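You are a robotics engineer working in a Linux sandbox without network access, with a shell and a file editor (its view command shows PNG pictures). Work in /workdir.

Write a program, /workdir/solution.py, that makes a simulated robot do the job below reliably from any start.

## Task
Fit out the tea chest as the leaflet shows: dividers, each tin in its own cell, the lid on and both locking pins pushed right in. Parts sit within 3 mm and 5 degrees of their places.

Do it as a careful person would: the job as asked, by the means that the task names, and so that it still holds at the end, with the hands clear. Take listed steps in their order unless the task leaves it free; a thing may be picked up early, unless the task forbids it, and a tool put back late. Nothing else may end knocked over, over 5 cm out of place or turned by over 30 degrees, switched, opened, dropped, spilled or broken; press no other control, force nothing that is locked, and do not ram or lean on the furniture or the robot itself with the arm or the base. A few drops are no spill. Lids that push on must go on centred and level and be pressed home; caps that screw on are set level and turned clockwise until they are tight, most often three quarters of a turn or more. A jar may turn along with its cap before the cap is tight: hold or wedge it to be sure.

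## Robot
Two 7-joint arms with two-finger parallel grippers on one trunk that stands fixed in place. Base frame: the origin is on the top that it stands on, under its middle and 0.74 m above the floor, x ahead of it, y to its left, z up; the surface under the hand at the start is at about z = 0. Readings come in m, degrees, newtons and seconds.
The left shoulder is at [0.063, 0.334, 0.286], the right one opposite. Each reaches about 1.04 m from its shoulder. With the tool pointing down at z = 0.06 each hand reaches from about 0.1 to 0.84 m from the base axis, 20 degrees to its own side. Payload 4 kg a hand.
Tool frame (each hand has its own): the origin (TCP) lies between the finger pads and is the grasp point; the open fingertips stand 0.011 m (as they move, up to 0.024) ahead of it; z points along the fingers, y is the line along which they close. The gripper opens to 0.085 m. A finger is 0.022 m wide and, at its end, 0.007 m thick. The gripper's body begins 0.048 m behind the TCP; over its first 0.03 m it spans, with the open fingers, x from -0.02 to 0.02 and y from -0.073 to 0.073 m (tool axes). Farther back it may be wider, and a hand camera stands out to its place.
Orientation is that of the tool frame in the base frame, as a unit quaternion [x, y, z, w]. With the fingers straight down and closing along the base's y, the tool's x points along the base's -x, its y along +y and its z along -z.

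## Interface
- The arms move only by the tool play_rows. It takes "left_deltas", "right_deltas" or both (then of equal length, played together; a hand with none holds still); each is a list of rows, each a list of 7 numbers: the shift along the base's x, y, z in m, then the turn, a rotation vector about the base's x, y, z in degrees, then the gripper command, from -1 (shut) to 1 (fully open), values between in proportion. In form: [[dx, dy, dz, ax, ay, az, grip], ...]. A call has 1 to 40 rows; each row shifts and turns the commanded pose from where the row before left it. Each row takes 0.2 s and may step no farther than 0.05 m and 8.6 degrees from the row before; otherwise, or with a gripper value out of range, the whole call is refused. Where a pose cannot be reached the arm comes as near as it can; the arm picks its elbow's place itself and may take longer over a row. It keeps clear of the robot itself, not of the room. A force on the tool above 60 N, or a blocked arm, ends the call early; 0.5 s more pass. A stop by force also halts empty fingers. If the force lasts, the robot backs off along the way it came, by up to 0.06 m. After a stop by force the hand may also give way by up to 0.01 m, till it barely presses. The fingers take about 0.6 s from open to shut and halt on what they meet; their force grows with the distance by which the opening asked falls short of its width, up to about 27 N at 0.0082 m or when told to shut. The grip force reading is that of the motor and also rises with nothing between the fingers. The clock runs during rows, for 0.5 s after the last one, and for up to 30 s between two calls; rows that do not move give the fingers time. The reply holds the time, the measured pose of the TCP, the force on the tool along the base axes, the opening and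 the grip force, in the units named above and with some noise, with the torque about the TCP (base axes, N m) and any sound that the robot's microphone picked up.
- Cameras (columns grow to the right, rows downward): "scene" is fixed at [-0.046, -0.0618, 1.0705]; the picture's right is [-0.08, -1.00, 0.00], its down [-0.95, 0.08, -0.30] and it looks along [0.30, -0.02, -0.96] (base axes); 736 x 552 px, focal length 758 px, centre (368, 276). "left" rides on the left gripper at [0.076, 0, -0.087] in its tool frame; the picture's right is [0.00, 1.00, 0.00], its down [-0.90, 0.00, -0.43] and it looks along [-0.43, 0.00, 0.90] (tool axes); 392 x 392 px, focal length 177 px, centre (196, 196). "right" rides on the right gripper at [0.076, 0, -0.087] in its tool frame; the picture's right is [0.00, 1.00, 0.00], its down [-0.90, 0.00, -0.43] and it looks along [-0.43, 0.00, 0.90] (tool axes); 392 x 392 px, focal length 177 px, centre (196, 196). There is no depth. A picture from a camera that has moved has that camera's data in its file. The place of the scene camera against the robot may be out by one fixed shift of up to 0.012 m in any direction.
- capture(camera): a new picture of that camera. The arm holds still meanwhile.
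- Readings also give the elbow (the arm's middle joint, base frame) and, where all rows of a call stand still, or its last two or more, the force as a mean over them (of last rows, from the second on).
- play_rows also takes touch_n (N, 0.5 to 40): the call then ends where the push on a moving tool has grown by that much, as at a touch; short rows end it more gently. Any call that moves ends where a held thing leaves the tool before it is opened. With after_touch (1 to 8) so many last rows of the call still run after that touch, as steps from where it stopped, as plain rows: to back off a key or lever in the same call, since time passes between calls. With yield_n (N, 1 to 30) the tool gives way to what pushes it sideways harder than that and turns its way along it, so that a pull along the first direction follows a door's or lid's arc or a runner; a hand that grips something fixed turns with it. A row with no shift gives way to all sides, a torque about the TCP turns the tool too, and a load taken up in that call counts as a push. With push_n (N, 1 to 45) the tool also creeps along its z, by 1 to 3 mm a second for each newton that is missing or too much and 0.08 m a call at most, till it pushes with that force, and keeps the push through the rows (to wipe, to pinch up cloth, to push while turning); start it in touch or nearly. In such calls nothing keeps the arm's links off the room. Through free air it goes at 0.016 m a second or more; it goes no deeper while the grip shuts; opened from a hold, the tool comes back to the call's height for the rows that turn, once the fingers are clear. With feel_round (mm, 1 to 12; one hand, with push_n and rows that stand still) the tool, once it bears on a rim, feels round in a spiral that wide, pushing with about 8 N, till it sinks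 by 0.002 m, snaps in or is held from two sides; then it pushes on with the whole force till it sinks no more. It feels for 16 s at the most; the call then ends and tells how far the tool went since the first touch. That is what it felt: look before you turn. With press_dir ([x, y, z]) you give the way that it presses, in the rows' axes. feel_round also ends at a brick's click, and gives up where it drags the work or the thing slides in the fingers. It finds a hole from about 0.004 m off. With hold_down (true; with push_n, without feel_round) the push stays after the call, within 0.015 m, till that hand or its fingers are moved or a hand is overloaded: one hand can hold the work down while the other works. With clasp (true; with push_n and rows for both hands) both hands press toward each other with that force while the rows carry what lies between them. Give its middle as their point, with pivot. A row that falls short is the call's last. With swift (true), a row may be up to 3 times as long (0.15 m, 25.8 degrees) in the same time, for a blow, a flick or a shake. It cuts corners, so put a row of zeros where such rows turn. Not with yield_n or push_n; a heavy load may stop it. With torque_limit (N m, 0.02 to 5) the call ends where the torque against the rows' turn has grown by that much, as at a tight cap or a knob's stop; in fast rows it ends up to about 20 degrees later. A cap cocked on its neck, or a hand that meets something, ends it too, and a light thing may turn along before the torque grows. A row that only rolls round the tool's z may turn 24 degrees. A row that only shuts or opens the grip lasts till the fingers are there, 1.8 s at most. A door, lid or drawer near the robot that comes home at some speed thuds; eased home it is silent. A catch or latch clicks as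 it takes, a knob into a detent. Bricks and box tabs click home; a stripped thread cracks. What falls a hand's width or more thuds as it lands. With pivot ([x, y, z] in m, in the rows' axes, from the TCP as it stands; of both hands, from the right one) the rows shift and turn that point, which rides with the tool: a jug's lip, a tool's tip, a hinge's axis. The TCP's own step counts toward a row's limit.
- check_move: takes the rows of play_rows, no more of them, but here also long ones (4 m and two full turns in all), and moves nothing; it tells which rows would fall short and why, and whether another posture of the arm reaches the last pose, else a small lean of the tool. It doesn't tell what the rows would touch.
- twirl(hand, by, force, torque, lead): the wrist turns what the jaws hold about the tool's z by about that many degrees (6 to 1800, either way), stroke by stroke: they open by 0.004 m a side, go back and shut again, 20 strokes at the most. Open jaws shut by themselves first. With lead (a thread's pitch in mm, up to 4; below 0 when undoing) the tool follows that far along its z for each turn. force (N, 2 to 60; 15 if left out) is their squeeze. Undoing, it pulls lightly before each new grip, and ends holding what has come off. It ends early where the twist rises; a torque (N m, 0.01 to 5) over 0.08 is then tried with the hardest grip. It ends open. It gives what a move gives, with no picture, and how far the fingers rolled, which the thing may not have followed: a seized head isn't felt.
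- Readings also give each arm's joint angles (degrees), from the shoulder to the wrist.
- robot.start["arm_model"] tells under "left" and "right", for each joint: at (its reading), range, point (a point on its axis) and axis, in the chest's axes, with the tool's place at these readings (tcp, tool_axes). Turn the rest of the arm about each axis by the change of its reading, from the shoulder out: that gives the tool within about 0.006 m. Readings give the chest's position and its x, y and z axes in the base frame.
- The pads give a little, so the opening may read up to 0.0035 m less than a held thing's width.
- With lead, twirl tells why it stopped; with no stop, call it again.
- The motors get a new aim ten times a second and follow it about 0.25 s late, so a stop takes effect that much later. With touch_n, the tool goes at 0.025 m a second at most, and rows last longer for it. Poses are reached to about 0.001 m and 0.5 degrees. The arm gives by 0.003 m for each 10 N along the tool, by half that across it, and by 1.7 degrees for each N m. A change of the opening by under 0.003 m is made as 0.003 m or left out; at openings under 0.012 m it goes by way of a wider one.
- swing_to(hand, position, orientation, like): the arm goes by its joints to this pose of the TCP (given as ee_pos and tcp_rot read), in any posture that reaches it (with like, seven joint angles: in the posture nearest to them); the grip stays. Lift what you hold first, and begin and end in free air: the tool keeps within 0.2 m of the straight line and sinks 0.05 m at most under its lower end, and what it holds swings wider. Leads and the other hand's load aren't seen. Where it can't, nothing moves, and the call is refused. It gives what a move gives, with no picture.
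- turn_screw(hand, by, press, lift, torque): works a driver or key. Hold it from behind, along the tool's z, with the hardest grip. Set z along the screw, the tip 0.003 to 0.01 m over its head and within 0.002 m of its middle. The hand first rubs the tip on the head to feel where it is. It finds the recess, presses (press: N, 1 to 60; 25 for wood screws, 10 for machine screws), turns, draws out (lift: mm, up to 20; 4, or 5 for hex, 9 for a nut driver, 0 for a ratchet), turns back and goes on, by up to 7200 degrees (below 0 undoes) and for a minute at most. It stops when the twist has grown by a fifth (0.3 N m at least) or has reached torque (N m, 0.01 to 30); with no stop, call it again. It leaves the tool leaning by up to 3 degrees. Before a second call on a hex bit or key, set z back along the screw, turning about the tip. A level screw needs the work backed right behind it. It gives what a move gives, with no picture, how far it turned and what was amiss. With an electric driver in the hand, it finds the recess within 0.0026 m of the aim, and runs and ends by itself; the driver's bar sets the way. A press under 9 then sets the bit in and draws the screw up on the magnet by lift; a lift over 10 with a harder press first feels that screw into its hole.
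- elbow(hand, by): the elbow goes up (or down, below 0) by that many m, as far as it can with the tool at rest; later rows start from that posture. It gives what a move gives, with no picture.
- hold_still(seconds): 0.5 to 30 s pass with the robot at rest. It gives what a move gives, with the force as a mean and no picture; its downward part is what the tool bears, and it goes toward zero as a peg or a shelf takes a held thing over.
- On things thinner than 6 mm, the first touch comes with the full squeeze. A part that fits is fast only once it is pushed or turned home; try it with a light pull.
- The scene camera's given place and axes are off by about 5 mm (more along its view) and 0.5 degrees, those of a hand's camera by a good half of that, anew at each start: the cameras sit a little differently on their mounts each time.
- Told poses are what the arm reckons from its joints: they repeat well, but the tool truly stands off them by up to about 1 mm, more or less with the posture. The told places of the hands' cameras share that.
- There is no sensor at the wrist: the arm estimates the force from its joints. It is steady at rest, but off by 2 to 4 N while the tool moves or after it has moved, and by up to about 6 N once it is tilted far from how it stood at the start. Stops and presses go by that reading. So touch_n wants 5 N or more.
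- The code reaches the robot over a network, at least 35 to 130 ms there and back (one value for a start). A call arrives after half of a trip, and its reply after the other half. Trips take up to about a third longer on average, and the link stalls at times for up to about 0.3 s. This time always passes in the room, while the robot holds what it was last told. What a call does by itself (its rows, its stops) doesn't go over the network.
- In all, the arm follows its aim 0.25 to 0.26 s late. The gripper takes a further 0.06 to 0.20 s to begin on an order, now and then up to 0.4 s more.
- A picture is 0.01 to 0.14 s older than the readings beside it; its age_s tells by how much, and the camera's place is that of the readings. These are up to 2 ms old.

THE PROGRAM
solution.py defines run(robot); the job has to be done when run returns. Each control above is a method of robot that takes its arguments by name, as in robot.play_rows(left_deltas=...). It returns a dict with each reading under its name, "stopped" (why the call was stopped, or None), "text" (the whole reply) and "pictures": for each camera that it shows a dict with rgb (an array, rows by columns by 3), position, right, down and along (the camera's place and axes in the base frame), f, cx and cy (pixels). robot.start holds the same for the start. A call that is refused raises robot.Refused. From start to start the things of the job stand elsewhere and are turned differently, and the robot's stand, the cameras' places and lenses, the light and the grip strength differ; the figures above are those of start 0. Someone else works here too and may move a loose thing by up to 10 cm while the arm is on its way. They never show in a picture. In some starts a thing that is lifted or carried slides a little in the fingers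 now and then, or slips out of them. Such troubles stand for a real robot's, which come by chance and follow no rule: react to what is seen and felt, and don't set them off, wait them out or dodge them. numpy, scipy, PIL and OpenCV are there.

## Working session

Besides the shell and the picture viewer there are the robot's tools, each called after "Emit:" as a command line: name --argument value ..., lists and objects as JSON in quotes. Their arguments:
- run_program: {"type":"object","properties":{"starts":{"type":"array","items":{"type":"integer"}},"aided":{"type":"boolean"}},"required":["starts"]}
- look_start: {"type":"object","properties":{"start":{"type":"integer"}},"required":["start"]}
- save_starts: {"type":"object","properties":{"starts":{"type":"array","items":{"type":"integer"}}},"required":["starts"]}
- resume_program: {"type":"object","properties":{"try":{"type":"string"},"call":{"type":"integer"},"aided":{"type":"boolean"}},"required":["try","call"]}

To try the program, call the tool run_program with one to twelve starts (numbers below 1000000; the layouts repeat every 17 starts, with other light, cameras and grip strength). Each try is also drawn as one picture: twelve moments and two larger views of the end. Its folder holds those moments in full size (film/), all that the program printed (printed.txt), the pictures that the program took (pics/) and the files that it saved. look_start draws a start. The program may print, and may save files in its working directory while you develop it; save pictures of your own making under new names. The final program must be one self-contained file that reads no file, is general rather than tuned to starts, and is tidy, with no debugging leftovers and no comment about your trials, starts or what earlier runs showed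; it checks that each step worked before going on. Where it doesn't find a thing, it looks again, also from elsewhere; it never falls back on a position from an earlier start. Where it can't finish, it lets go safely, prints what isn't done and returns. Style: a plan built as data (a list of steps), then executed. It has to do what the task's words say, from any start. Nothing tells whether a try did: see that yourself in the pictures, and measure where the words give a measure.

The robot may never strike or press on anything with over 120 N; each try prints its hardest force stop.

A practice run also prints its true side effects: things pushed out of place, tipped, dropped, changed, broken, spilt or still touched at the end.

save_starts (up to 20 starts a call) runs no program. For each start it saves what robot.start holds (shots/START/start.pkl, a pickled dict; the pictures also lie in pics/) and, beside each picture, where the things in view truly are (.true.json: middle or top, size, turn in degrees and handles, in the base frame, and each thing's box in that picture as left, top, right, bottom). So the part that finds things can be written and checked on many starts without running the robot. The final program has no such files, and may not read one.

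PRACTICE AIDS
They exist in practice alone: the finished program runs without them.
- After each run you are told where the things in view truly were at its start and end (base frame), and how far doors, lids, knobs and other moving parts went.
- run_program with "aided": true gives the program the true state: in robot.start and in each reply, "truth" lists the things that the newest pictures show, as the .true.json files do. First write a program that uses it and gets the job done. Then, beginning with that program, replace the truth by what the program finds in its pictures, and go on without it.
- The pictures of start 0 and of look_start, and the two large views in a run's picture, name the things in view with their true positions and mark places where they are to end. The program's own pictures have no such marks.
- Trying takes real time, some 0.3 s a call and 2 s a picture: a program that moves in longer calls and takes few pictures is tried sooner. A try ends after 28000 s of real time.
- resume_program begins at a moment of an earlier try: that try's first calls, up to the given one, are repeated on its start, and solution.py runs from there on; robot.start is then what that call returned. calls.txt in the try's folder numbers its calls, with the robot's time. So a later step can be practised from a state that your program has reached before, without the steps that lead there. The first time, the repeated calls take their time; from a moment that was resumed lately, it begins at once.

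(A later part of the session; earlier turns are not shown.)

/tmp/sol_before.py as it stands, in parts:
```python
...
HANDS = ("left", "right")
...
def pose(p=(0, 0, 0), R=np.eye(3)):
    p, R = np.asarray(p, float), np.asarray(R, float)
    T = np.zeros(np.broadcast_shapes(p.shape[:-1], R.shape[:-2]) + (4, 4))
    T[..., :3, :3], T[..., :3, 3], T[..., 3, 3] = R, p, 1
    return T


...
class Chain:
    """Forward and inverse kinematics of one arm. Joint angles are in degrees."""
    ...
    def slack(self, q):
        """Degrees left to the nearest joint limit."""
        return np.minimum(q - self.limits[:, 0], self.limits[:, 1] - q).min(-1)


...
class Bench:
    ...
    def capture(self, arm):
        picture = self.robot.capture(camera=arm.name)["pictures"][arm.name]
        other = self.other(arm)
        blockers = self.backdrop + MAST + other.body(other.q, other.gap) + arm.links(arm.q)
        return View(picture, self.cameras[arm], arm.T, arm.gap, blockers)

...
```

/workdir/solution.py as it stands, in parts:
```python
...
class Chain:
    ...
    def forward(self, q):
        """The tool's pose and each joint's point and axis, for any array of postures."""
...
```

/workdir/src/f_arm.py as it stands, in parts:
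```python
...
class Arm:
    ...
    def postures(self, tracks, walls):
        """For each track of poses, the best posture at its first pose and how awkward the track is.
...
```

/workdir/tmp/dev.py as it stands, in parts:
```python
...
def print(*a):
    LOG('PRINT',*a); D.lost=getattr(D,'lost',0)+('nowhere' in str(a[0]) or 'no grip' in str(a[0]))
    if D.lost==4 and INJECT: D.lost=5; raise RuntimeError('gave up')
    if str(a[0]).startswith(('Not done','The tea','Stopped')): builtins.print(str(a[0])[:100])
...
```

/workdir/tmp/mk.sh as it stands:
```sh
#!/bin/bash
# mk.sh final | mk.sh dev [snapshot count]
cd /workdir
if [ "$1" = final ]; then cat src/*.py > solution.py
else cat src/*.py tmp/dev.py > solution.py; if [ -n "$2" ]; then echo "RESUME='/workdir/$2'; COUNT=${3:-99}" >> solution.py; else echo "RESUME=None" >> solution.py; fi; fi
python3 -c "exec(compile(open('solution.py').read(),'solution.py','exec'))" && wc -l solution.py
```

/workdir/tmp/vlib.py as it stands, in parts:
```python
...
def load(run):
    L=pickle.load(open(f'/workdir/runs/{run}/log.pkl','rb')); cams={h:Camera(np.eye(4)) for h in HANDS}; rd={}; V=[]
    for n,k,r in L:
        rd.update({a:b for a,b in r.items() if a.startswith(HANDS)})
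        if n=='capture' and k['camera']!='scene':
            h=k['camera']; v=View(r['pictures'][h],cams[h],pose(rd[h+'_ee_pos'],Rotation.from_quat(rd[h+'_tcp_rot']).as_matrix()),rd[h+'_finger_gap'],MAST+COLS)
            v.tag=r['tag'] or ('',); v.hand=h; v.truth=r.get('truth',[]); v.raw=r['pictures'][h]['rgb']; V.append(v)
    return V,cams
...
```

```bash
cd /workdir && cp solution.py /tmp/sol_before.py && tmp/mk.sh final >/dev/null 2>&1; cmp solution.py /tmp/sol_before.py && echo same-as-run; diff -rq src bak/src_run025 | grep -v pycache; python3 -m py_compile solution.py && echo compiles; grep -nE '^\s*(import|from) ' solution.py; echo ---; grep -nE 'open\(|pickle|truth|np\.load|imread|imwrite|\.save|TODO|debug|sleep' solution.py; echo ---; grep -niE '\b(run [0-9]|start [0-9]|trial|earlier run|practice)\b' solution.py; echo ---; grep -n 'print(' solution.py; echo ---; sed -n 1,30p solution.py; tail -60 solution.py; for r in runs/025_* runs/026_*; do echo "$r $(grep -c slipped $r/printed.txt)"; done
```

```text
same-as-run
compiles
6:from collections import namedtuple
7:from contextlib import suppress
8:from copy import copy
9:from functools import lru_cache
10:from itertools import islice, product
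11:from typing import Callable, NamedTuple
13:import cv2
14:import numpy as np
15:from scipy.linalg import block_diag
16:from scipy.sparse import csr_matrix
17:from scipy.sparse.csgraph import dijkstra
18:from scipy.spatial.transform import Rotation
---
---
---
702:def dark_print(sight):
1442:            scores = votes(sights, [dark_print(sight) for sight in sights], points, 0.6 * girth)
2469:                print(f"{part.name}: {trouble}")
2484:        print(f"Stopped: {trouble}")
2489:    print("Not done: " + ", ".join(names) if names else "The tea chest is fitted out.")
---
"""Fits out the tea chest: four dividers, nine tins, the lid and two locking pins.

All places come from the hand cameras. One arm works while the other is parked overhead.
Lengths are in metres and angles in degrees unless a name or comment says otherwise.
"""
from collections import namedtuple
from contextlib import suppress
from copy import copy
from functools import lru_cache
from itertools import islice, product
from typing import Callable, NamedTuple

import cv2
import numpy as np
from scipy.linalg import block_diag
from scipy.sparse import csr_matrix
from scipy.sparse.csgraph import dijkstra
from scipy.spatial.transform import Rotation

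MM = 0.001
EX, EY, EZ = np.eye(3)
CORNERS = np.array(list(product((-1, 1), repeat=3)))
HANDS = ("left", "right")


class Setback(Exception):
    """An attempt went wrong in a way that a fresh look and another attempt may mend."""


# ---------------------------------------------------------------- geometry
        for other in sorted((other for other in gaps if gaps[other] < 0.04), key=gaps.get):
            views = bench.locate(other)
            move = Chooser(bench, other).upright_aside()
            if move:
                self.carry(other, move, views)
                return
        raise Setback("no grip reaches it")

    def attempt(self, part):
        """One go at a part, from a fresh look at it. True if it is then home."""
        bench = self.bench
        if part.carrier is bench.chest and self.confirm(part):
            return True
        views = bench.locate(part)
        shortfall = self.shortfall(part, views)
        if part.carrier is bench.chest:
            return True
        if shortfall is not None and self.presses < 3:
            self.presses += 1
            return self.confirm(part, self.press(part, shortfall))
        move = Chooser(bench, part, self.failed).choose() or Chooser(bench, part, self.failed, 3 * MM).choose()
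        if not move:
            self.make_room(part)
            return False
        if not move.opening:
            self.failed.append((move.arm, part.T @ move.grip.T))
            self.drag(part, move)
            return False
        move = self.carry(part, move, views)
        return move.home and self.confirm(part, move.arm)

    def fit_in(self, part):
        """Brings a part to its place; if it was put there before, sees that it still is. True if it is home."""
        self.failed, self.presses, surveys = [], 0, self.bench.surveys
        for _ in range(ATTEMPTS):
            try:
                if self.attempt(part):
                    return True
            except self.troubles as trouble:
                print(f"{part.name}: {trouble}")
            if self.bench.surveys > surveys + SEARCHES:
                break
        return False


def run(robot):
    bench = Bench(robot)
    fitter = Fitter(bench)
    to_do = bench.parts + [part for part in bench.parts if part.name in LOOK_AGAIN]
    try:
        bench.take_stock()
        while to_do and fitter.fit_in(to_do[0]):
            to_do.pop(0)
    except fitter.troubles as trouble:
        print(f"Stopped: {trouble}")
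    for arm in bench.arms:
        with suppress(*fitter.troubles):
            bench.park(arm)
    names = dict.fromkeys(part.name for part in to_do)
    print("Not done: " + ", ".join(names) if names else "The tea chest is fitted out.")
runs/025_start129 0
runs/025_start130 0
runs/025_start131 0
runs/025_start132 0
runs/025_start133 0
runs/025_start134 1
runs/025_start135 0
runs/025_start136 3
runs/026_start137 2
runs/026_start138 1
runs/026_start139 3
runs/026_start140 0
runs/026_start141 0
runs/026_start142 2
runs/026_start143 0
runs/026_start144 2
```

```bash
cd /workdir; ls runs/012* runs/011* -d; ls runs/012_*/ | head -20; echo; cat runs/012_*/printed.txt | cut -c1-260 | tail -70; ls -lt tmp/x*.py
```

```text
runs/011_start11
runs/011_start5
runs/012_start11
calls.txt
dev.txt
film
film.png
printed.txt
solution.py

-rw-r--r-- 1 agent agent 3574 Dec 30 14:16 tmp/x5.py
-rw-r--r-- 1 agent agent 4716 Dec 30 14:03 tmp/x4.py
-rw-r--r-- 1 agent agent 4729 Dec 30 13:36 tmp/x3.py
-rw-r--r-- 1 agent agent 3407 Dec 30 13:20 tmp/x2.py
-rw-r--r-- 1 agent agent 1568 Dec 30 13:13 tmp/x1.py
-rw-r--r-- 1 agent agent 1944 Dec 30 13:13 tmp/xlib.py
```

```bash
cd /workdir && grep -n -i 'pin' src/j_fit.py src/g_parts.py src/a_head.py src/b_geom.py | cut -c1-200 | head -70
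```

```text
src/j_fit.py:66:        by_touch = part.kind is LOCKING_PIN and move.home
src/j_fit.py:72:            part.believe(levelled(part.T, tips + PIN_OVER_CRADLE * MM if cradled else ground + PIN_RADIUS * MM))
src/g_parts.py:13:def pinches(tip, closing, approach, width, cost=0.0, by_feel=False, give=3.6):
src/g_parts.py:26:    across = [pinches(((x + off) * end, 1.3 * side, 0), EZ, side * EY, 40, abs(off) / 20, True, 1.2)
src/g_parts.py:28:    faces = [pinches((x * end, 0, z), EY, leaning(EY, angle), 4.6, 0.5) for end in (1, -1)
src/g_parts.py:36:             for grip in pinches((0, 0, height), closing, leaning(closing, angle), width, cost)]
src/g_parts.py:38:              for grip in pinches(0 * approach, EZ, approach, 63, 0.5)]
src/g_parts.py:40:                 for grip in pinches((0, 0, height), EY, leaning(EY, angle), 4.6, cost)]
src/g_parts.py:42:             for grip in pinches((0, 0, 54), closing, leaning(closing, angle), 26, abs(angle) / 15)]
src/g_parts.py:43:PIN_GRIPS = [grip._replace(cost=angle / 10 + 3 * (grip.T[0, 0] < 0)) for angle in (0, 10)
src/g_parts.py:44:             for grip in pinches((13.5, 0, -2.5), EY, leaning(EY, angle), 12, by_feel=True, give=1.0)]
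src/g_parts.py:82:# A pin may be mistaken for one that is turned about its head or its middle, or that stands up or lies down.
src/g_parts.py:96:LOCKING_PIN = Kind(PIN, (0.006, 0.018), SPUN, ON_ITS_SIDE, IN_ITS_HOLE, 14,
src/g_parts.py:97:                   holder=[block((2, -12, -19), (13, 12, -PIN_RADIUS))], racked_height=0.019,
src/g_parts.py:98:                   grips=PIN_GRIPS, openings=(7 * MM,), blind_strokes=3, way_out=EX, stroke=0.018,
src/g_parts.py:100:                   firm=10, push_point=(PIN_HEAD + 11, 0, -7))
src/g_parts.py:122:    tin_step("purple", -45, 55), tin_step("pink", -45, -55), tin_step("white", -45, 0),
src/g_parts.py:124:    Step("left pin", LOCKING_PIN, "ivory", in_chest(0, LID_HALF[1], LID_SEAT + HOLE_HEIGHT, 90)),
src/g_parts.py:125:    Step("right pin", LOCKING_PIN, "ivory", in_chest(0, -LID_HALF[1], LID_SEAT + HOLE_HEIGHT, -90)),
src/g_parts.py:127:# The pins fit loosely, so work on one may shake the other out.
src/g_parts.py:128:LOOK_AGAIN = ["left pin", "right pin"]
src/a_head.py:1:"""Fits out the tea chest: four dividers, nine tins, the lid and two locking pins.
src/a_head.py:11:from typing import Callable, NamedTuple
```

```bash
cd /workdir && cut -c1-260 runs/012_start11/dev.txt | tail -70; echo ------; tail -50 runs/012_start11/solution.py | cut -c1-200; echo -----; tail -25 runs/012_start11/calls.txt | cut -c1-200
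```

```text
push [0.3329, 0.145, 0.0647] [-0.5, 21.5, 4.5] [-7.2, -4.6, 35.2] [([0.334, 0.026, 0.074], 0), ([0.334, -0.07, 0.048], 8), ([0.334, 0.121, 0.048], 1)] None []
push [0.3329, 0.1449, 0.0647] [-0.6, 23.9, 5.0] [-7.1, -4.7, 35.2] [([0.334, 0.026, 0.074], 0), ([0.334, -0.07, 0.048], 8), ([0.334, 0.12, 0.048], 1)] None []
push [0.3328, 0.1448, 0.0648] [0.4, 27.5, 5.7] [-7.1, -4.8, 35.2] [([0.334, 0.026, 0.074], 0), ([0.334, -0.07, 0.048], 8), ([0.334, 0.12, 0.048], 1)] None []
push [0.3327, 0.1447, 0.0648] [0.6, 30.0, 6.2] [-7.1, -4.9, 35.2] [([0.334, 0.026, 0.074], 0), ([0.334, -0.07, 0.048], 8), ([0.334, 0.12, 0.048], 1)] None []
push [0.3326, 0.1446, 0.0647] [1.1, 34.8, 7.2] [-7.1, -5.0, 35.2] [([0.334, 0.026, 0.074], 0), ([0.334, -0.07, 0.048], 8), ([0.334, 0.12, 0.048], 1)] None []
push [0.3325, 0.1444, 0.0648] [1.2, 37.4, 7.9] [-7.0, -5.2, 35.3] [([0.334, 0.026, 0.074], 0), ([0.334, -0.07, 0.048], 8), ([0.334, 0.12, 0.048], 1)] None []
push [0.3322, 0.1437, 0.0649] [1.0, 40.0, 8.4] [-7.6, -5.6, 35.6] [([0.334, 0.025, 0.074], 0), ([0.334, -0.07, 0.048], 8), ([0.333, 0.12, 0.048], 1)] None []
push [0.3312, 0.1417, 0.0648] [-0.2, 39.3, 9.1] [-6.9, -7.0, 34.1] [([0.334, 0.023, 0.074], 0), ([0.335, -0.072, 0.048], 8), ([0.333, 0.118, 0.048], 1)] None []
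push [0.3311, 0.1415, 0.0648] [-0.4, 41.8, 9.9] [-6.9, -7.2, 34.2] [([0.334, 0.023, 0.074], 0), ([0.335, -0.072, 0.048], 8), ([0.333, 0.117, 0.048], 1)] None []
push [0.3309, 0.1396, 0.0648] [-0.5, 42.2, 9.8] [-5.4, -8.5, 35.1] [([0.334, 0.021, 0.074], 0), ([0.335, -0.074, 0.048], 8), ([0.332, 0.116, 0.048], 1)] None []
push [0.3309, 0.1394, 0.0648] [-0.6, 44.6, 10.5] [-5.3, -8.7, 35.1] [([0.334, 0.021, 0.074], 0), ([0.335, -0.074, 0.048], 8), ([0.332, 0.116, 0.048], 1)] None []
push [0.3304, 0.1335, 0.0649] [-1.7, 38.8, 10.7] [-3.5, -16.1, 34.2] [([0.335, 0.015, 0.074], 0), ([0.338, -0.084, 0.047], 10), ([0.332, 0.109, 0.048], 1)] None []
push [0.3304, 0.1334, 0.0649] [-1.4, 40.7, 11.1] [-3.5, -16.1, 34.2] [([0.335, 0.015, 0.074], 0), ([0.338, -0.084, 0.047], 10), ([0.332, 0.109, 0.048], 1)] None []
push [0.3303, 0.1332, 0.065] [0.0, 44.6, 11.6] [-3.5, -16.1, 34.1] [([0.335, 0.015, 0.074], 0), ([0.338, -0.084, 0.047], 10), ([0.332, 0.109, 0.048], 1)] None []
push [0.3303, 0.1331, 0.065] [-0.9, 47.7, 12.5] [-3.4, -16.2, 34.3] [([0.335, 0.015, 0.074], 0), ([0.338, -0.084, 0.047], 10), ([0.332, 0.109, 0.048], 1)] None []
push [0.3313, 0.1189, 0.0647] [-2.9, 26.2, 6.4] [-1.8, -14.0, 33.3] [([0.336, 0.0, 0.074], 0), ([0.339, -0.099, 0.047], 11), ([0.333, 0.095, 0.048], 1)] None []
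hold [0.3313, 0.1188, 0.0647] [-3.0, 26.1, 6.6] [-1.8, -14.1, 33.2] [([0.336, 0.0, 0.074], 0), ([0.339, -0.099, 0.047], 11), ([0.333, 0.095, 0.048], 1)] None []
back [0.3314, 0.1191, 0.0646] [-2.6, 16.5, 4.9] [-1.8, -14.1, 33.3] [([0.336, 0.0, 0.074], 0), ([0.339, -0.099, 0.047], 11), ([0.333, 0.095, 0.048], 1)] None []
back [0.3321, 0.1199, 0.0645] [-4.1, 6.5, 3.1] [-1.7, -14.0, 33.3] [([0.336, 0.0, 0.074], 0), ([0.339, -0.099, 0.047], 11), ([0.333, 0.095, 0.048], 1)] None []
back [0.3335, 0.1228, 0.065] [-2.6, -0.3, 1.0] [-1.8, -13.9, 33.3] [([0.336, 0.0, 0.074], 0), ([0.339, -0.099, 0.047], 11), ([0.333, 0.096, 0.048], 8)] None []
back [0.3335, 0.129, 0.0652] [-0.7, -1.3, 0.0] [-1.8, -13.7, 33.2] [([0.336, 0.0, 0.074], 0), ([0.339, -0.099, 0.047], 11), ([0.333, 0.096, 0.048], 8)] None []
back [0.3337, 0.1349, 0.065] [-1.6, -1.1, 0.5] [-1.8, -13.7, 33.2] [([0.336, 0.001, 0.074], 0), ([0.339, -0.099, 0.047], 11), ([0.333, 0.096, 0.048], 8)] None []
back [0.3332, 0.1403, 0.0653] [-1.1, -1.4, 0.3] [-1.8, -13.6, 33.2] [([0.336, 0.001, 0.074], 0), ([0.339, -0.099, 0.047], 11), ([0.333, 0.096, 0.048], 8)] None []
back [0.3335, 0.1462, 0.0649] [-1.0, -1.4, 2.0] [-1.8, -14.0, 33.4] [([0.336, 0.001, 0.074], 0), ([0.339, -0.099, 0.047], 11), ([0.333, 0.096, 0.048], 8)] None []
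back [0.3338, 0.1528, 0.065] [-2.2, -2.2, 1.3] [-1.8, -13.9, 33.2] [([0.336, 0.001, 0.074], 0), ([0.339, -0.099, 0.047], 12), ([0.333, 0.096, 0.048], 8)] None []
lid free [0.3338, 0.1528, 0.0648] [-2.3, -2.3, 1.3] [-0.4, 0.8, 0.7] [([0.336, 0.001, 0.075], 0), ([0.339, -0.1, 0.047], 12), ([0.333, 0.096, 0.048], 7)] None []
rest [0.3338, 0.1528, 0.0648] [-2.2, -2.3, 1.3] [-0.4, 0.8, 0.7] [([0.336, 0.001, 0.075], 0), ([0.339, -0.1, 0.047], 12), ([0.333, 0.096, 0.048], 7)] None []
------
import numpy as np
def run(robot):
    out=open('dev.txt','w')
    def show(tag,r):
        print(tag,r.get('left_ee_pos'),r.get('left_force'),r.get('right_force'),[(t['centre'],t['tilt']) for t in r.get('truth',[]) if 'locking' in t['name'] or 'lid' in t['name']],r['stopped'],[l for
    z=[0,0,0,0,0,0,-1]
    for i in range(16):
        r=robot.play_rows(left_deltas=[[0,-.001,0,0,0,0,-1]]*2+[z]*3); show('push',r)
        if r['left_force'][1]>52 or r['stopped']: break
    show('hold',robot.hold_still(seconds=2))
    for i in range(8):
        r=robot.play_rows(left_deltas=[[0,.001,0,0,0,0,-1]]*6+[z]*2); show('back',r)
    show('lid free',robot.play_rows(right_deltas=[[0,0,.003,0,0,0,-1]]*8))
    show('rest',robot.hold_still(seconds=5))
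-----
292 493.5 s play_rows
293 495.1 s play_rows
294 496.6 s play_rows
295 498.2 s play_rows
296 499.7 s play_rows
297 501.3 s play_rows
298 502.8 s play_rows
299 504.4 s play_rows
300 505.9 s play_rows
301 507.5 s play_rows
302 509.1 s play_rows
303 510.6 s play_rows
304 512.2 s play_rows
305 513.7 s play_rows
306 516.3 s hold_still
307 518.4 s play_rows
308 520.6 s play_rows
309 522.7 s play_rows
310 524.9 s play_rows
311 527.0 s play_rows
312 529.2 s play_rows
313 531.4 s play_rows
314 533.5 s play_rows
315 535.7 s play_rows
316 541.2 s hold_still
```

View /workdir/runs/012_start11/film.png

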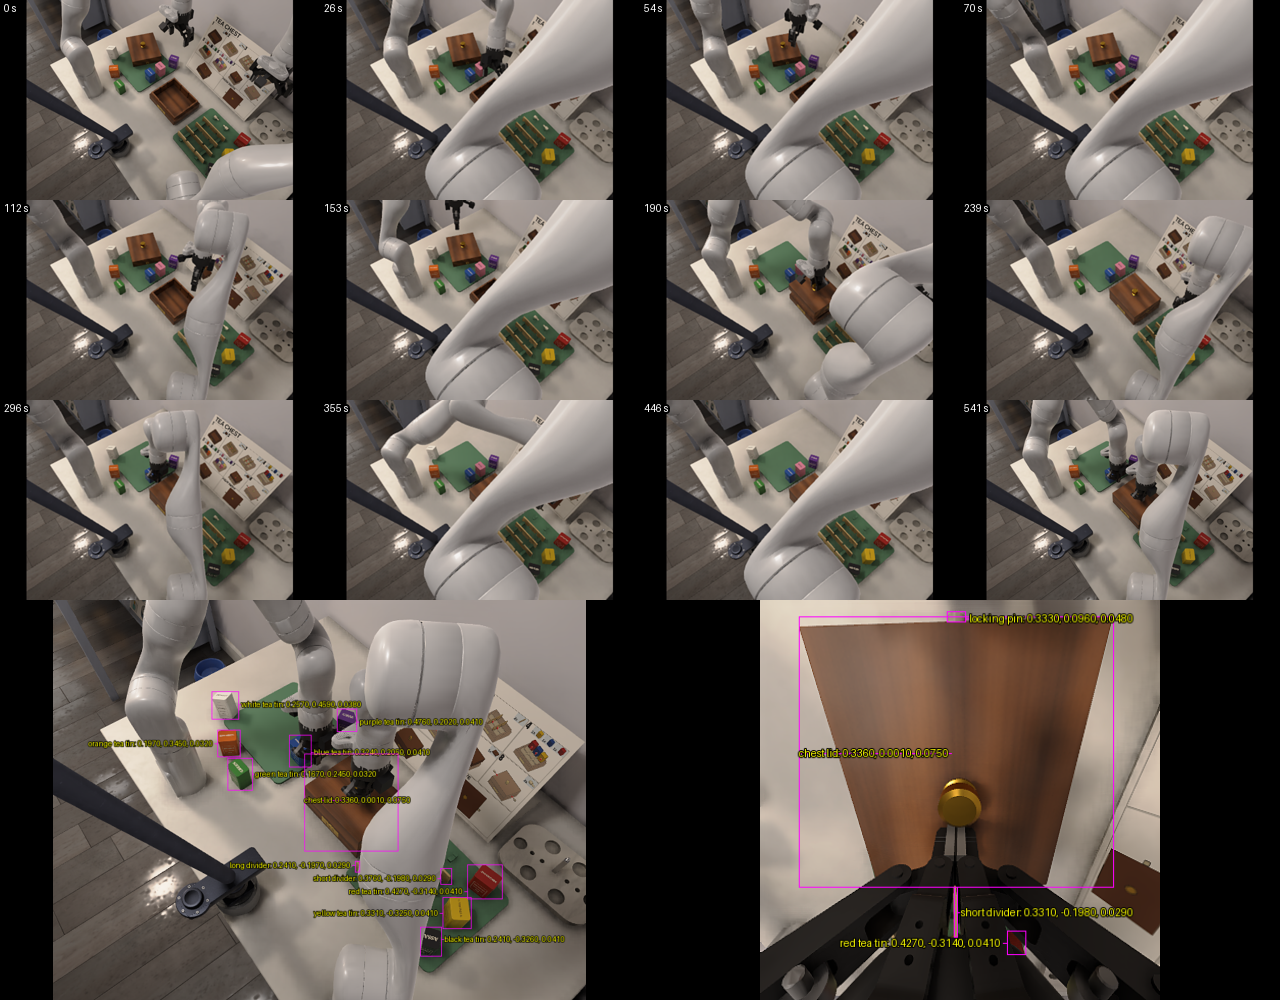

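```bash
cd /workdir && cp solution.py bak/solution_run026.py; tail -4 runs/026_start137/calls.txt; cat src/e_kin.py | head -110; grep -n 'def \|^class ' src/f_arm.py; grep -n 'def press' -A32 src/j_fit.py
```

```text
708 1455.5 s swing_to
709 1455.5 s capture
710 1458.6 s swing_to
711 1461.0 s swing_to


# ---------------------------------------------------------------- kinematics

def spin(axis, angles):
    """Rotation matrices about one axis, for an array of angles in radians."""
    K = np.cross(np.eye(3), axis)
    a = np.asarray(angles)[..., None, None]
    return np.eye(3) + np.sin(a) * K + (1 - np.cos(a)) * (K @ K)


def euler_zyz(R, sign):
    return np.stack([np.arctan2(sign * R[..., 1, 2], sign * R[..., 0, 2]),
                     sign * np.arccos(np.clip(R[..., 2, 2], -1, 1)),
                     np.arctan2(sign * R[..., 2, 1], -sign * R[..., 2, 0])], -1)


class Chain:
    """Forward and inverse kinematics of one arm. Joint angles are in degrees."""

    def __init__(self, model, origin):
        self.limits = np.array(model["range"], float)
        self.axes = unit(model["axis"])
        self.points = np.array(model["point"]) + origin
        rotation = Rotation.from_matrix(np.array(model["tool_axes"]).T).as_matrix()
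        self.tool = pose(np.array(model["tcp"]) + origin, rotation)
        self.tool, self.points, self.axes = self.forward(-np.array(model["at"]))
        self.signs = np.sign(self.axes[:, 1] + self.axes[:, 2])
        self.shoulder = np.r_[self.points[0, :2], self.points[1, 2]]
        self.upper, self.fore = np.diff(self.points[[1, 3, 5], 2])
        self.hand = self.tool[2, 3] - self.points[5, 2]

    def forward(self, q):
        """The tool's pose and each joint's point and axis, for any array of postures."""
        q = np.radians(q)
        R = np.broadcast_to(np.eye(3), q.shape[:-1] + (3, 3))
        t = np.zeros(q.shape[:-1] + (3,))
        points, axes = [], []
        for j in range(7):
            points.append(R @ self.points[j] + t)
            axes.append(R @ self.axes[j])
            R = R @ spin(self.axes[j], q[..., j])
            t = points[-1] - R @ self.points[j]
        T = np.zeros(q.shape[:-1] + (4, 4))
        T[..., :3, :3] = R @ self.tool[:3, :3]
        T[..., :3, 3] = R @ self.tool[:3, 3] + t
        T[..., 3, 3] = 1
        return T, np.stack(points, -2), np.stack(axes, -2)

    def settle(self, q, T, steps=4):
        """The postures nearest to q that reach the poses T, and the distance left."""
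        for _ in range(steps):
            now, points, axes = self.forward(q)
            D = T[..., :3, :3] @ np.swapaxes(now[..., :3, :3], -1, -2)
            angle = 0.5 * (D[..., [2, 0, 1], [1, 2, 0]] - D[..., [1, 2, 0], [2, 0, 1]])
            error = np.concatenate([T[..., :3, 3] - now[..., :3, 3], 0.3 * angle], -1)
            Jt = np.concatenate([np.cross(axes, now[..., None, :3, 3] - points), 0.3 * axes], -1)
            gram = np.swapaxes(Jt, -1, -2) @ Jt + 1e-4 * np.eye(6)
            q = q + np.degrees(Jt @ np.linalg.solve(gram, error[..., None]))[..., 0]
        return q, np.linalg.norm(error, axis=-1)

    def postures(self, T, swivels):
        """Postures for the poses T: one for each elbow swivel and shoulder branch."""
        T = T[..., None, :, :]
        span = T[..., :3, 3] - self.hand * T[..., :3, 2] - self.shoulder
        d = np.clip(np.linalg.norm(span, axis=-1, keepdims=True), 0.15, self.upper + self.fore - 0.002)
        n = unit(span)
        along = (self.upper ** 2 - self.fore ** 2 + d ** 2) / (2 * d)
        up = unit(EZ - n * n[..., 2:])
        psi = np.radians(swivels)[:, None]
        elbow = along * n + np.sqrt(self.upper ** 2 - along ** 2) * (np.cos(psi) * up + np.sin(psi) * np.cross(n, up))
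        z, fore = unit(elbow), unit(d * n - elbow)
        y = unit(np.cross(z, fore))
        upper = np.stack([np.cross(y, z), y, z], -1)
        bend = np.arccos(np.clip((z * fore).sum(-1), -1, 1))
        wrist = np.swapaxes(upper @ spin(EY, bend), -1, -2) @ T[..., :3, :3] @ self.tool[:3, :3].T
        q = np.concatenate([np.concatenate([euler_zyz(upper, s), bend[..., None], euler_zyz(wrist, 1)], -1)
                            for s in (1, -1)], -2)
        return np.degrees(q) * self.signs

    def slack(self, q):
        """Degrees left to the nearest joint limit."""
        return np.minimum(q - self.limits[:, 0], self.limits[:, 1] - q).min(-1)
13:class Slipped(Setback):
17:class Arm:
20:    def __init__(self, robot, name, readings):
30:    def read(self, key):
34:    def q(self):
38:    def T(self):
42:    def gap(self):
46:    def parked(self):
49:    def links(self, q):
53:    def body(self, q, gap=FULL_GAP):
57:    def balls(self):
64:    def call(self, control, **arguments):
74:    def rows(self, shift, rotation, step, sway):
84:    def shift(self, shift, rotation=(0, 0, 0), step=0.02, sway=0.0, **guards):
100:    def move(self, T, **guards):
104:    def go(self, T, **guards):
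115:    def rise(self):
121:    def set_gap(self, gap):
125:    def swing(self, q, splits=2):
147:    def link_room(self, q, walls):
156:    def postures(self, tracks, walls):
179:    def effort(self, q, start=None):
182:    def room(self, q, walls, things):
188:    def waypoints(self, ends):
205:    def route(self, goal, walls, things):
228:    def travel(self, goal, walls, things):
214:    def press(self, part, shortfall):
215-        """Pushes a part that stands proud of its place the rest of the way, with shut fingers."""
216-        bench, kind = self.bench, part.kind
217-        target = bench.chest.T @ part.place
218-        out = way_out(part, target, True)
219-        options = []
220-        for arm, yaw in product(bench.arms, (0, 180)):
221-            goal = target @ pose(np.multiply(kind.push_point, MM) + fingertip(0) * EZ, downward(yaw))
222-            ready = pose(out * (shortfall + 8 * MM)) @ goal
223-            track = np.array([to_cruise(ready, hand_balls(0), 0.03), ready, goal])
224-            clear = room_for(ready, hand_balls(0), bench.things(part)) > 0
225-            awkward = arm.postures(track[None], bench.walls(arm, parked=True))[1][0]
226-            options.append((awkward + 9 * (not clear), arm, track))
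227-        _, arm, track = min(options, key=lambda option: option[0])
228-        bench.park(bench.other(arm))
229-        arm.set_gap(0)
230-        self.reach(arm, track)
231-        arm.go(track[1], touch_n=TOUCH + 3)
232-        arm.shift(track[2][:3, 3] - track[1][:3, 3] - 3 * MM * out, step=1.2 * MM, touch_n=kind.firm + 4)
233-        arm.shift(0.012 * out, step=5 * MM)
234-        arm.rise()
235-        part.believe(target)
236-        return arm
237-
238-    # ---- checking
239-
240-    def shortfall(self, part, views):
241-        """How far the part stands out of its place, or None if the views do not show it there."""
242-        bench, kind = self.bench, part.kind
243-        target = nearest(bench.chest.T @ part.place @ part.shape.symmetries, part.T)
244-        offset = apply(inv(target), part.T[:3, 3])
245-        along = kind.way_out * (offset @ kind.way_out)
246-        if np.linalg.norm(offset - along) > 0.01 or apart(target, part.T)[1] > 25:
```

```bash
cd /workdir && sed -n 17,72p src/f_arm.py && cat > tmp/x6.py <<'E'


def run(robot):
    import pickle
    model = pickle.load(open('/workdir/shots/1/start.pkl', 'rb'))
    out = open('dev.txt', 'w')
    def show(tag, r):
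        print(tag, r.get('left_ee_pos'), r.get('right_ee_pos'), r.get('left_force'), r.get('right_force'),
              [(t['centre'], t.get('tilt')) for t in r.get('truth', []) if 'locking' in t['name'] or 'lid' in t['name']], r.get('stopped'),
              [l for l in r['text'].split('\n') if 'sound' in l.lower() or 'click' in l.lower()], file=out, flush=True)
        return r
    C = np.array([0.335, 0.026, 0])
    for hand, s in (('left', 1), ('right', -1)):
        chain = Chain(model['arm_model'][hand], np.array(model['chest position']))
        R = np.array([[0, s, 0], [s, 0, 0], [0, 0, -1.]]).T
        T = pose(C + (0, s * 0.135, 0.26), R)
        Q = chain.postures(T, np.array([-20., 0, 20]))
        Q = Q[np.argmax(chain.slack(Q))]
        show('swing', robot.swing_to(hand=hand, position=T[:3, 3].tolist(), orientation=Rotation.from_matrix(R).as_quat().tolist(), like=Q.tolist()))
    def both(dy, dz, n, still=2, **kw):
        z = [[0, 0, 0, 0, 0, 0, -1]] * still
        return robot.play_rows(left_deltas=[[0, dy, dz, 0, 0, 0, -1]] * n + z, right_deltas=[[0, -dy, dz, 0, 0, 0, -1]] * n + z, **kw)
    show('shut', both(0, 0, 4))
    show('down', both(0, -0.012, 10))
    for hand in HANDS: show('pic', robot.capture(camera=hand))
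    show('down', both(0, -0.0075, 10))
    for hand in HANDS: show('pic', robot.capture(camera=hand))
    show('near', both(-0.002, 0, 6))
    n = 6 * 2
    for i in range(30):
        r = show('push', both(-0.0006, 0, 1, 3)); n += .6
        if max(abs(r['left_force'][1]), abs(r['right_force'][1])) > 46 or r['stopped']: break
    show('hold', robot.hold_still(seconds=4))
    for i in range(8): show('back', both(0.0005, 0, 4))
    show('rest', robot.hold_still(seconds=5))
    show('up', both(0, 0.0075, 10))
    for hand in HANDS: show('pic', robot.capture(camera=hand))
E
python3 - <<'E'
import pickle
m=pickle.load(open('/workdir/shots/1/start.pkl','rb')); print(list(m))
E
```

```text
class Arm:
    """One arm: its readings, its plain moves and its routes past the obstacles."""

    def __init__(self, robot, name, readings):
        self.robot, self.name, self.readings = robot, name, readings
        self.chain = Chain(robot.start["arm_model"][name], np.array(robot.start["chest position"]))
        self.side = np.sign(self.chain.shoulder[1])
        self.aim, self.opening = self.T, FULL_GAP
        self.load, self.least_gap = None, 0.0
        self.trail, self.bumps = [self.q], []
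        shoulder = self.chain.shoulder
        self.column = [capsule(shoulder * (1, 1, 0), shoulder, 0.05), capsule(shoulder - 0.03 * EZ, shoulder, 0.07)]

    def read(self, key):
        return np.array(self.readings[f"{self.name}_{key}"], float)

    @property
    def q(self):
        return self.read("joint angles")

    @property
    def T(self):
        return pose(self.read("ee_pos"), Rotation.from_quat(self.read("tcp_rot")).as_matrix())

    @property
    def gap(self):
        return float(self.read("finger_gap"))

    @property
    def parked(self):
        return np.r_[(PARKED * self.chain.signs)[:6], self.q[6]]

    def links(self, q):
        points = self.chain.forward(q)[1]
        return self.column + [capsule(points[1], points[3], 0.06), capsule(points[3], points[5], 0.055)]

    def body(self, q, gap=FULL_GAP):
        """The whole arm in a posture, as an obstacle for the other one."""
        return self.links(q) + moved(self.chain.forward(q)[0], PALM + finger_boxes(gap))

    def balls(self):
        """The hand with what it holds, in the tool frame."""
        balls = hand_balls(self.gap)
        return balls if self.load is None else np.vstack([balls, self.load])

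    # ---- plain moves

    def call(self, control, **arguments):
        reply = getattr(self.robot, control)(**arguments)
        self.readings.update({key: value for key, value in reply.items() if key.startswith(HANDS)})
        self.aim, stopped = self.T, reply["stopped"]
        emptied = stopped and ("left the tool" in stopped or self.read("grip_force") < 1)
        if self.load is not None and (emptied or self.gap < self.least_gap):
            self.load = None
            raise Slipped("it slipped out of the fingers")
        return stopped
['stopped', 'text', 'time', 'left_ee_pos', 'left_tcp_rot', 'left_force', 'left_torque', 'left_finger_gap', 'left_grip_force', 'left_joint angles', 'left_elbow', 'right_ee_pos', 'right_tcp_rot', 'right_force', 'right_torque', 'right_finger_gap', 'right_grip_force', 'right_joint angles', 'right_elbow', 'chest position', 'chest axes', 'pictures', 'arm_model']
```

```bash
cd /workdir && cat bak/solution_run026.py tmp/x6.py > solution.py && python3 - <<'E'
import pickle,numpy as np,importlib.util
s=importlib.util.spec_from_file_location('s','/workdir/solution.py'); m=importlib.util.module_from_spec(s); s.loader.exec_module(m)
model=pickle.load(open('/workdir/shots/1/start.pkl','rb'))
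for hand,s in (('left',1),('right',-1)):
    ch=m.Chain(model['arm_model'][hand],np.array(model['chest position']))
    R=np.array([[0,s,0],[s,0,0],[0,0,-1.]]).T
    for z in (.26,.065):
        T=m.pose(np.array([.335,.026+s*.135,z]),R); Q=ch.postures(T,np.array([-20.,0,20])); k=np.argmax(ch.slack(Q))
        print(hand,z,np.linalg.det(R),Q[k].round(),ch.slack(Q).round(),ch.forward(Q[k])[1][3].round(2),ch.forward(Q[k])[0][:3,3].round(3))
E
```

```text
left 0.26 1.0 [  95.   15.   77.  110.  -16.   67. -102.] [33. 35. 35. 26. -5. 35.] [0.06 0.21 0.69] [0.343 0.148 0.257]
left 0.065 1.0 [ 60.  32.  38. 128. -39.  32. -82.] [13. 17. 17. -2. -5. 17.] [0.18 0.14 0.64] [0.34  0.156 0.061]
right 0.26 1.0 [  90.   17.   65.  106.  -17.   68. -109.] [39. 39. 27. 39. -5.  7.] [ 0.07 -0.2   0.69] [ 0.341 -0.098  0.257]
right 0.065 1.0 [ 65.  34.  36. 123. -36.  34. -92.] [22. 22. 10. 22. -5.  7.] [ 0.17 -0.12  0.63] [ 0.339 -0.104  0.061]
```

Emit:
resume_program --try "026_start137" --call 711 --aided true

```text
start 137: the program ran to its end; ended at 1561 s after 53 calls; force stops 0; side effects: none; picture: runs/027_start137/film.png
truly, at the start (base frame, m): long divider middle [0.235, -0.213, 0.029], turned -87.0 degrees; short divider middle [0.325, -0.209, 0.029], turned -87.0 degrees; long divider middle [0.28, -0.211, 0.029], turned -87.0 degrees; short divider middle [0.37, -0.207, 0.029], turned -87.0 degrees; red tea tin middle [0.452, -0.373, 0.041], turned -111.0 degrees; blue tea tin middle [0.321, 0.226, 0.041], turned -86.0 degrees; yellow tea tin middle [0.332, -0.352, 0.041], turned -87.0 degrees; green tea tin middle [0.204, 0.25, 0.037], turned 21.0 degrees; orange tea tin middle [0.249, 0.327, 0.041], turned -86.0 degrees; purple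 tea tin middle [0.459, 0.211, 0.041], turned 12.0 degrees; white tea tin middle [0.163, 0.35, 0.032], turned 152.0 degrees; pink tea tin middle [0.397, 0.185, 0.037], turned -58.0 degrees; chest lid middle [0.382, 0.375, 0.044], turned -86.0 degrees; locking pin middle [0.423, -0.172, 0.019], turned 93.0 degrees; locking pin middle [0.426, -0.23, 0.019], turned -87.0 degrees; cruet stand middle [0.618, -0.425, 0.043], turned -105.0 degrees
truly, at the end (base frame, m): white tea tin middle [0.604, -0.282, 0.026], turned -93.0 degrees; chest lid middle [0.335, 0.026, 0.075], turned -90.0 degrees; locking pin middle [0.335, -0.069, 0.048], turned -90.0 degrees; locking pin middle [0.335, 0.121, 0.048], turned 90.0 degrees; tea chest middle [0.334, 0.025, 0.029], turned -90.0 degrees; cutting board middle [0.332, -0.253, 0.011], turned -87.0 degrees; cutting board middle [0.344, 0.333, 0.005], turned -86.0 degrees; leaflet middle [0.619, -0.011, 0.133], turned -87.0 degrees
```

```bash
cd /workdir && cp bak/solution_run026.py solution.py; cut -c1-250 runs/027_start137/dev.txt; ls runs/027_start137 runs/027_start137/pics | head -50
```

```text
swing [0.335, 0.161, 0.2596] [0.4708, -0.3283, 0.891] [-0.1, 2.5, -0.8] [1.4, 0.3, 0.1] [([0.335, 0.026, 0.075], 0), ([0.335, -0.069, 0.048], 7), ([0.335, 0.121, 0.048], 7)] None []
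swing [0.3351, 0.161, 0.2597] [0.3349, -0.1094, 0.2599] [0.0, 2.5, -0.9] [0.9, 0.5, -2.2] [([0.335, 0.026, 0.075], 0), ([0.335, -0.069, 0.048], 7), ([0.335, 0.121, 0.048], 7)] None []
shut [0.3351, 0.161, 0.2596] [0.335, -0.1094, 0.2599] [0.0, 2.8, -1.2] [0.9, 0.4, -2.3] [([0.335, 0.026, 0.075], 0), ([0.335, -0.069, 0.048], 7), ([0.335, 0.121, 0.048], 7)] None []
down [0.3347, 0.1609, 0.1396] [0.3348, -0.109, 0.14] [0.5, 1.8, -0.7] [1.1, -0.3, -1.4] [([0.335, 0.026, 0.075], 0), ([0.335, -0.069, 0.048], 7), ([0.335, 0.121, 0.048], 7)] None []
pic None None None None [([0.335, 0.026, 0.075], 0), ([0.335, -0.069, 0.048], 7), ([0.335, 0.121, 0.048], 7)] None []
pic None None None None [([0.335, 0.026, 0.075], 0), ([0.335, -0.069, 0.048], 7), ([0.335, 0.121, 0.048], 7)] None []
down [0.3345, 0.1613, 0.0647] [0.3347, -0.1092, 0.065] [-0.7, 1.6, -0.7] [0.6, 0.6, -1.0] [([0.335, 0.026, 0.075], 0), ([0.335, -0.069, 0.048], 7), ([0.335, 0.121, 0.048], 7)] None []
pic None None None None [([0.335, 0.026, 0.075], 0), ([0.335, -0.069, 0.048], 7), ([0.335, 0.121, 0.048], 7)] None []
pic None None None None [([0.335, 0.026, 0.075], 0), ([0.335, -0.069, 0.048], 7), ([0.335, 0.121, 0.048], 7)] None []
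near [0.3344, 0.1492, 0.0645] [0.3347, -0.0968, 0.0648] [0.0, 2.6, -1.0] [0.2, -0.4, -1.0] [([0.335, 0.026, 0.075], 0), ([0.335, -0.069, 0.048], 7), ([0.335, 0.121, 0.048], 7)] None []
push [0.3348, 0.1485, 0.0645] [0.3347, -0.0968, 0.0649] [0.0, 2.0, -1.3] [0.2, -0.4, -0.9] [([0.335, 0.026, 0.075], 0), ([0.335, -0.069, 0.048], 7), ([0.335, 0.121, 0.048], 7)] None []
push [0.3348, 0.1485, 0.0645] [0.3354, -0.096, 0.065] [0.1, 1.9, -1.3] [0.3, -0.4, -1.3] [([0.335, 0.026, 0.075], 0), ([0.335, -0.069, 0.048], 7), ([0.335, 0.121, 0.048], 7)] None []
push [0.3342, 0.1475, 0.0645] [0.3346, -0.0956, 0.0651] [-0.4, 1.4, -1.5] [0.1, 0.3, -0.9] [([0.335, 0.026, 0.075], 0), ([0.335, -0.069, 0.048], 7), ([0.335, 0.121, 0.048], 7)] None []
push [0.3352, 0.1471, 0.0645] [0.3353, -0.0948, 0.0651] [-1.0, 1.6, -1.7] [-0.1, -0.2, -0.2] [([0.335, 0.026, 0.075], 0), ([0.335, -0.069, 0.048], 7), ([0.335, 0.121, 0.048], 7)] None []
push [0.3346, 0.1462, 0.0646] [0.3353, -0.0947, 0.0651] [-1.0, 1.9, -1.4] [-0.1, 0.2, -0.4] [([0.335, 0.026, 0.075], 0), ([0.335, -0.069, 0.048], 7), ([0.335, 0.121, 0.048], 7)] None []
push [0.3347, 0.1459, 0.0649] [0.3351, -0.0944, 0.0654] [-1.3, 4.5, 0.0] [0.6, -2.5, 1.1] [([0.335, 0.026, 0.075], 0), ([0.335, -0.069, 0.048], 5), ([0.335, 0.121, 0.048], 5)] None []
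push [0.3347, 0.1459, 0.0649] [0.335, -0.0944, 0.0654] [-1.3, 4.4, 0.1] [0.6, -2.5, 1.1] [([0.335, 0.026, 0.075], 0), ([0.335, -0.069, 0.048], 5), ([0.335, 0.121, 0.048], 5)] None []
push [0.3348, 0.1451, 0.065] [0.335, -0.0936, 0.0656] [-1.2, 3.9, -1.4] [0.3, -2.3, 1.6] [([0.335, 0.026, 0.075], 0), ([0.335, -0.069, 0.049], 1), ([0.335, 0.121, 0.049], 0)] None []
push [0.3348, 0.1451, 0.065] [0.335, -0.0936, 0.0656] [-1.4, 5.4, -0.7] [0.3, -2.3, 1.6] [([0.335, 0.026, 0.075], 0), ([0.335, -0.069, 0.049], 1), ([0.335, 0.121, 0.049], 0)] None []
push [0.3347, 0.1451, 0.065] [0.335, -0.0935, 0.0652] [-0.6, 6.9, -0.7] [0.3, -3.5, 1.3] [([0.335, 0.026, 0.075], 0), ([0.335, -0.069, 0.049], 1), ([0.335, 0.121, 0.049], 0)] None []
push [0.3347, 0.1451, 0.065] [0.3349, -0.0935, 0.0652] [-0.6, 6.9, -0.8] [1.3, -4.6, 1.2] [([0.335, 0.026, 0.075], 0), ([0.335, -0.069, 0.049], 1), ([0.335, 0.121, 0.049], 0)] None []
push [0.3347, 0.145, 0.065] [0.3349, -0.0934, 0.0653] [-0.9, 9.7, 0.0] [0.7, -6.0, 1.9] [([0.335, 0.026, 0.075], 0), ([0.335, -0.069, 0.049], 1), ([0.335, 0.121, 0.049], 0)] None []
push [0.3347, 0.145, 0.065] [0.3349, -0.0935, 0.0653] [-0.9, 9.6, -0.1] [0.7, -6.0, 1.9] [([0.335, 0.026, 0.075], 0), ([0.335, -0.069, 0.049], 1), ([0.335, 0.121, 0.049], 0)] None []
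push [0.3348, 0.1449, 0.065] [0.3349, -0.0934, 0.0653] [-1.3, 12.3, 0.7] [0.9, -8.5, 2.4] [([0.335, 0.026, 0.075], 0), ([0.335, -0.069, 0.049], 1), ([0.335, 0.121, 0.049], 0)] None []
push [0.3348, 0.1449, 0.065] [0.3349, -0.0934, 0.0653] [-1.4, 12.3, 0.7] [0.9, -8.5, 2.4] [([0.335, 0.026, 0.075], 0), ([0.335, -0.069, 0.049], 1), ([0.335, 0.121, 0.049], 0)] None []
push [0.3347, 0.1449, 0.0651] [0.3349, -0.0934, 0.0653] [-0.4, 14.0, 0.7] [0.0, -10.2, 3.0] [([0.335, 0.026, 0.075], 0), ([0.335, -0.069, 0.049], 1), ([0.335, 0.121, 0.049], 0)] None []
push [0.3347, 0.1448, 0.0651] [0.3349, -0.0934, 0.0653] [-0.4, 14.0, 0.7] [0.1, -10.2, 3.0] [([0.335, 0.026, 0.075], 0), ([0.335, -0.069, 0.049], 1), ([0.335, 0.121, 0.049], 0)] None []
push [0.3348, 0.1448, 0.0651] [0.3349, -0.0933, 0.0653] [-1.6, 15.1, 1.3] [0.2, -12.6, 3.5] [([0.335, 0.026, 0.075], 0), ([0.335, -0.069, 0.049], 1), ([0.335, 0.121, 0.049], 0)] None []
push [0.3347, 0.1448, 0.0651] [0.3349, -0.0933, 0.0653] [-0.8, 16.8, 1.4] [0.2, -12.6, 3.5] [([0.335, 0.026, 0.075], 0), ([0.335, -0.069, 0.049], 1), ([0.335, 0.121, 0.049], 0)] None []
push [0.3347, 0.1448, 0.0651] [0.335, -0.0933, 0.0653] [-0.9, 16.8, 1.4] [-0.8, -14.2, 4.1] [([0.335, 0.026, 0.075], 0), ([0.335, -0.069, 0.049], 0), ([0.335, 0.121, 0.049], 0)] None []
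push [0.3348, 0.1448, 0.0651] [0.3349, -0.0933, 0.0653] [-1.2, 19.1, 2.2] [0.3, -15.2, 4.0] [([0.335, 0.026, 0.075], 0), ([0.335, -0.069, 0.049], 1), ([0.335, 0.121, 0.049], 0)] None []
push [0.3348, 0.1447, 0.0651] [0.335, -0.0932, 0.0654] [-1.3, 19.0, 2.3] [-0.7, -16.8, 4.7] [([0.335, 0.026, 0.075], 0), ([0.335, -0.069, 0.049], 0), ([0.335, 0.121, 0.049], 0)] None []
push [0.3348, 0.1447, 0.0651] [0.335, -0.0932, 0.0654] [-0.5, 20.5, 2.4] [-0.6, -16.9, 4.6] [([0.335, 0.026, 0.075], 0), ([0.335, -0.069, 0.049], 0), ([0.335, 0.121, 0.049], 0)] None []
push [0.3349, 0.1447, 0.0651] [0.335, -0.0932, 0.0654] [-1.8, 21.6, 3.2] [-0.4, -19.4, 5.1] [([0.335, 0.026, 0.075], 0), ([0.335, -0.069, 0.049], 0), ([0.335, 0.121, 0.049], 0)] None []
push [0.3348, 0.1446, 0.0651] [0.335, -0.0932, 0.0654] [-1.0, 23.2, 3.2] [-0.5, -19.4, 5.2] [([0.335, 0.026, 0.075], 0), ([0.335, -0.069, 0.049], 0), ([0.335, 0.121, 0.049], 0)] None []
push [0.3348, 0.1446, 0.0651] [0.335, -0.0931, 0.0654] [-1.0, 23.4, 3.3] [-0.1, -22.1, 5.6] [([0.335, 0.026, 0.075], 0), ([0.335, -0.069, 0.049], 0), ([0.335, 0.121, 0.049], 0)] None []
push [0.3349, 0.1446, 0.0651] [0.335, -0.0931, 0.0654] [-1.4, 25.9, 4.0] [-0.2, -22.0, 5.6] [([0.335, 0.026, 0.075], 0), ([0.335, -0.069, 0.049], 0), ([0.335, 0.121, 0.049], 0)] None []
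push [0.3349, 0.1446, 0.0651] [0.335, -0.0931, 0.0654] [-1.3, 26.0, 3.9] [-1.0, -23.7, 6.2] [([0.335, 0.026, 0.075], 0), ([0.335, -0.069, 0.049], 0), ([0.335, 0.121, 0.049], 0)] None []
push [0.3348, 0.1446, 0.065] [0.335, -0.0931, 0.0654] [-0.6, 27.5, 4.0] [-1.0, -23.7, 6.1] [([0.335, 0.026, 0.075], 0), ([0.335, -0.069, 0.049], 0), ([0.335, 0.121, 0.049], 0)] None []
push [0.3349, 0.1446, 0.065] [0.3351, -0.0928, 0.0652] [-1.8, 28.6, 4.6] [-0.6, -26.3, 6.7] [([0.335, 0.026, 0.075], 0), ([0.335, -0.069, 0.049], 0), ([0.335, 0.121, 0.049], 0)] None []
hold [0.3349, 0.1446, 0.065] [0.3352, -0.0929, 0.0652] [-1.8, 28.5, 4.6] [-0.5, -26.3, 6.7] [([0.335, 0.026, 0.075], 0), ([0.335, -0.069, 0.049], 0), ([0.335, 0.121, 0.049], 0)] None []
back [0.3349, 0.1446, 0.0649] [0.3352, -0.0929, 0.0652] [-1.2, 26.0, 3.8] [-0.2, -22.2, 5.6] [([0.335, 0.026, 0.075], 0), ([0.335, -0.069, 0.049], 0), ([0.335, 0.12, 0.049], 0)] None []
back [0.3349, 0.1447, 0.0649] [0.3352, -0.093, 0.0652] [-1.8, 21.8, 3.2] [-0.4, -19.6, 5.2] [([0.335, 0.026, 0.075], 0), ([0.335, -0.069, 0.049], 0), ([0.335, 0.12, 0.049], 0)] None []
back [0.3349, 0.1448, 0.0649] [0.3352, -0.0931, 0.0651] [0.1, 18.0, 1.8] [0.4, -15.2, 4.0] [([0.335, 0.026, 0.075], 0), ([0.335, -0.069, 0.049], 1), ([0.335, 0.12, 0.049], 0)] None []
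back [0.3349, 0.1449, 0.0648] [0.3352, -0.0932, 0.0651] [-0.2, 13.7, 1.1] [1.3, -11.1, 2.9] [([0.335, 0.026, 0.075], 0), ([0.335, -0.069, 0.049], 1), ([0.335, 0.12, 0.049], 0)] None []
back [0.3349, 0.145, 0.0648] [0.3352, -0.0933, 0.0651] [-0.5, 9.5, 0.4] [1.0, -8.6, 2.4] [([0.335, 0.026, 0.075], 0), ([0.335, -0.069, 0.049], 1), ([0.335, 0.12, 0.049], 0)] None []
back [0.3349, 0.1451, 0.0647] [0.3351, -0.0933, 0.0651] [-0.2, 6.8, -0.3] [1.0, -4.2, 1.3] [([0.335, 0.026, 0.075], 0), ([0.335, -0.069, 0.049], 1), ([0.335, 0.12, 0.049], 0)] None []
back [0.3349, 0.1454, 0.0648] [0.3353, -0.0933, 0.0651] [-0.5, 2.2, -1.1] [-0.4, -1.5, 0.6] [([0.335, 0.026, 0.075], 0), ([0.335, -0.069, 0.049], 1), ([0.335, 0.121, 0.049], 0)] None []
back [0.3347, 0.1466, 0.0646] [0.3351, -0.0953, 0.065] [-0.3, 0.7, -1.3] [0.3, 1.2, -0.8] [([0.335, 0.026, 0.075], 0), ([0.335, -0.069, 0.048], 7), ([0.335, 0.121, 0.048], 7)] None []
rest [0.3347, 0.1467, 0.0646] [0.3351, -0.0954, 0.0649] [-0.4, 0.8, -1.2] [0.2, 1.2, -0.8] [([0.335, 0.026, 0.075], 0), ([0.335, -0.069, 0.048], 7), ([0.335, 0.121, 0.048], 7)] None []
up [0.335, 0.1476, 0.1398] [0.3349, -0.0955, 0.1402] [0.8, 0.5, -0.7] [0.8, 0.4, -1.1] [([0.335, 0.026, 0.075], 0), ([0.335, -0.069, 0.048], 7), ([0.335, 0.121, 0.048], 7)] None []
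pic None None None None [([0.335, 0.026, 0.075], 0), ([0.335, -0.069, 0.048], 7), ([0.335, 0.121, 0.048], 7)] None []
pic None None None None [([0.335, 0.026, 0.075], 0), ([0.335, -0.069, 0.048], 7), ([0.335, 0.121, 0.048], 7)] None []
runs/027_start137:
calls.txt
dev.txt
film
film.png
pics
printed.txt
solution.py

runs/027_start137/pics:
772_left.json
772_left.png
773_right.json
773_right.png
775_left.json
775_left.png
776_right.json
776_right.png
820_left.json
820_left.png
821_right.json
821_right.png
```

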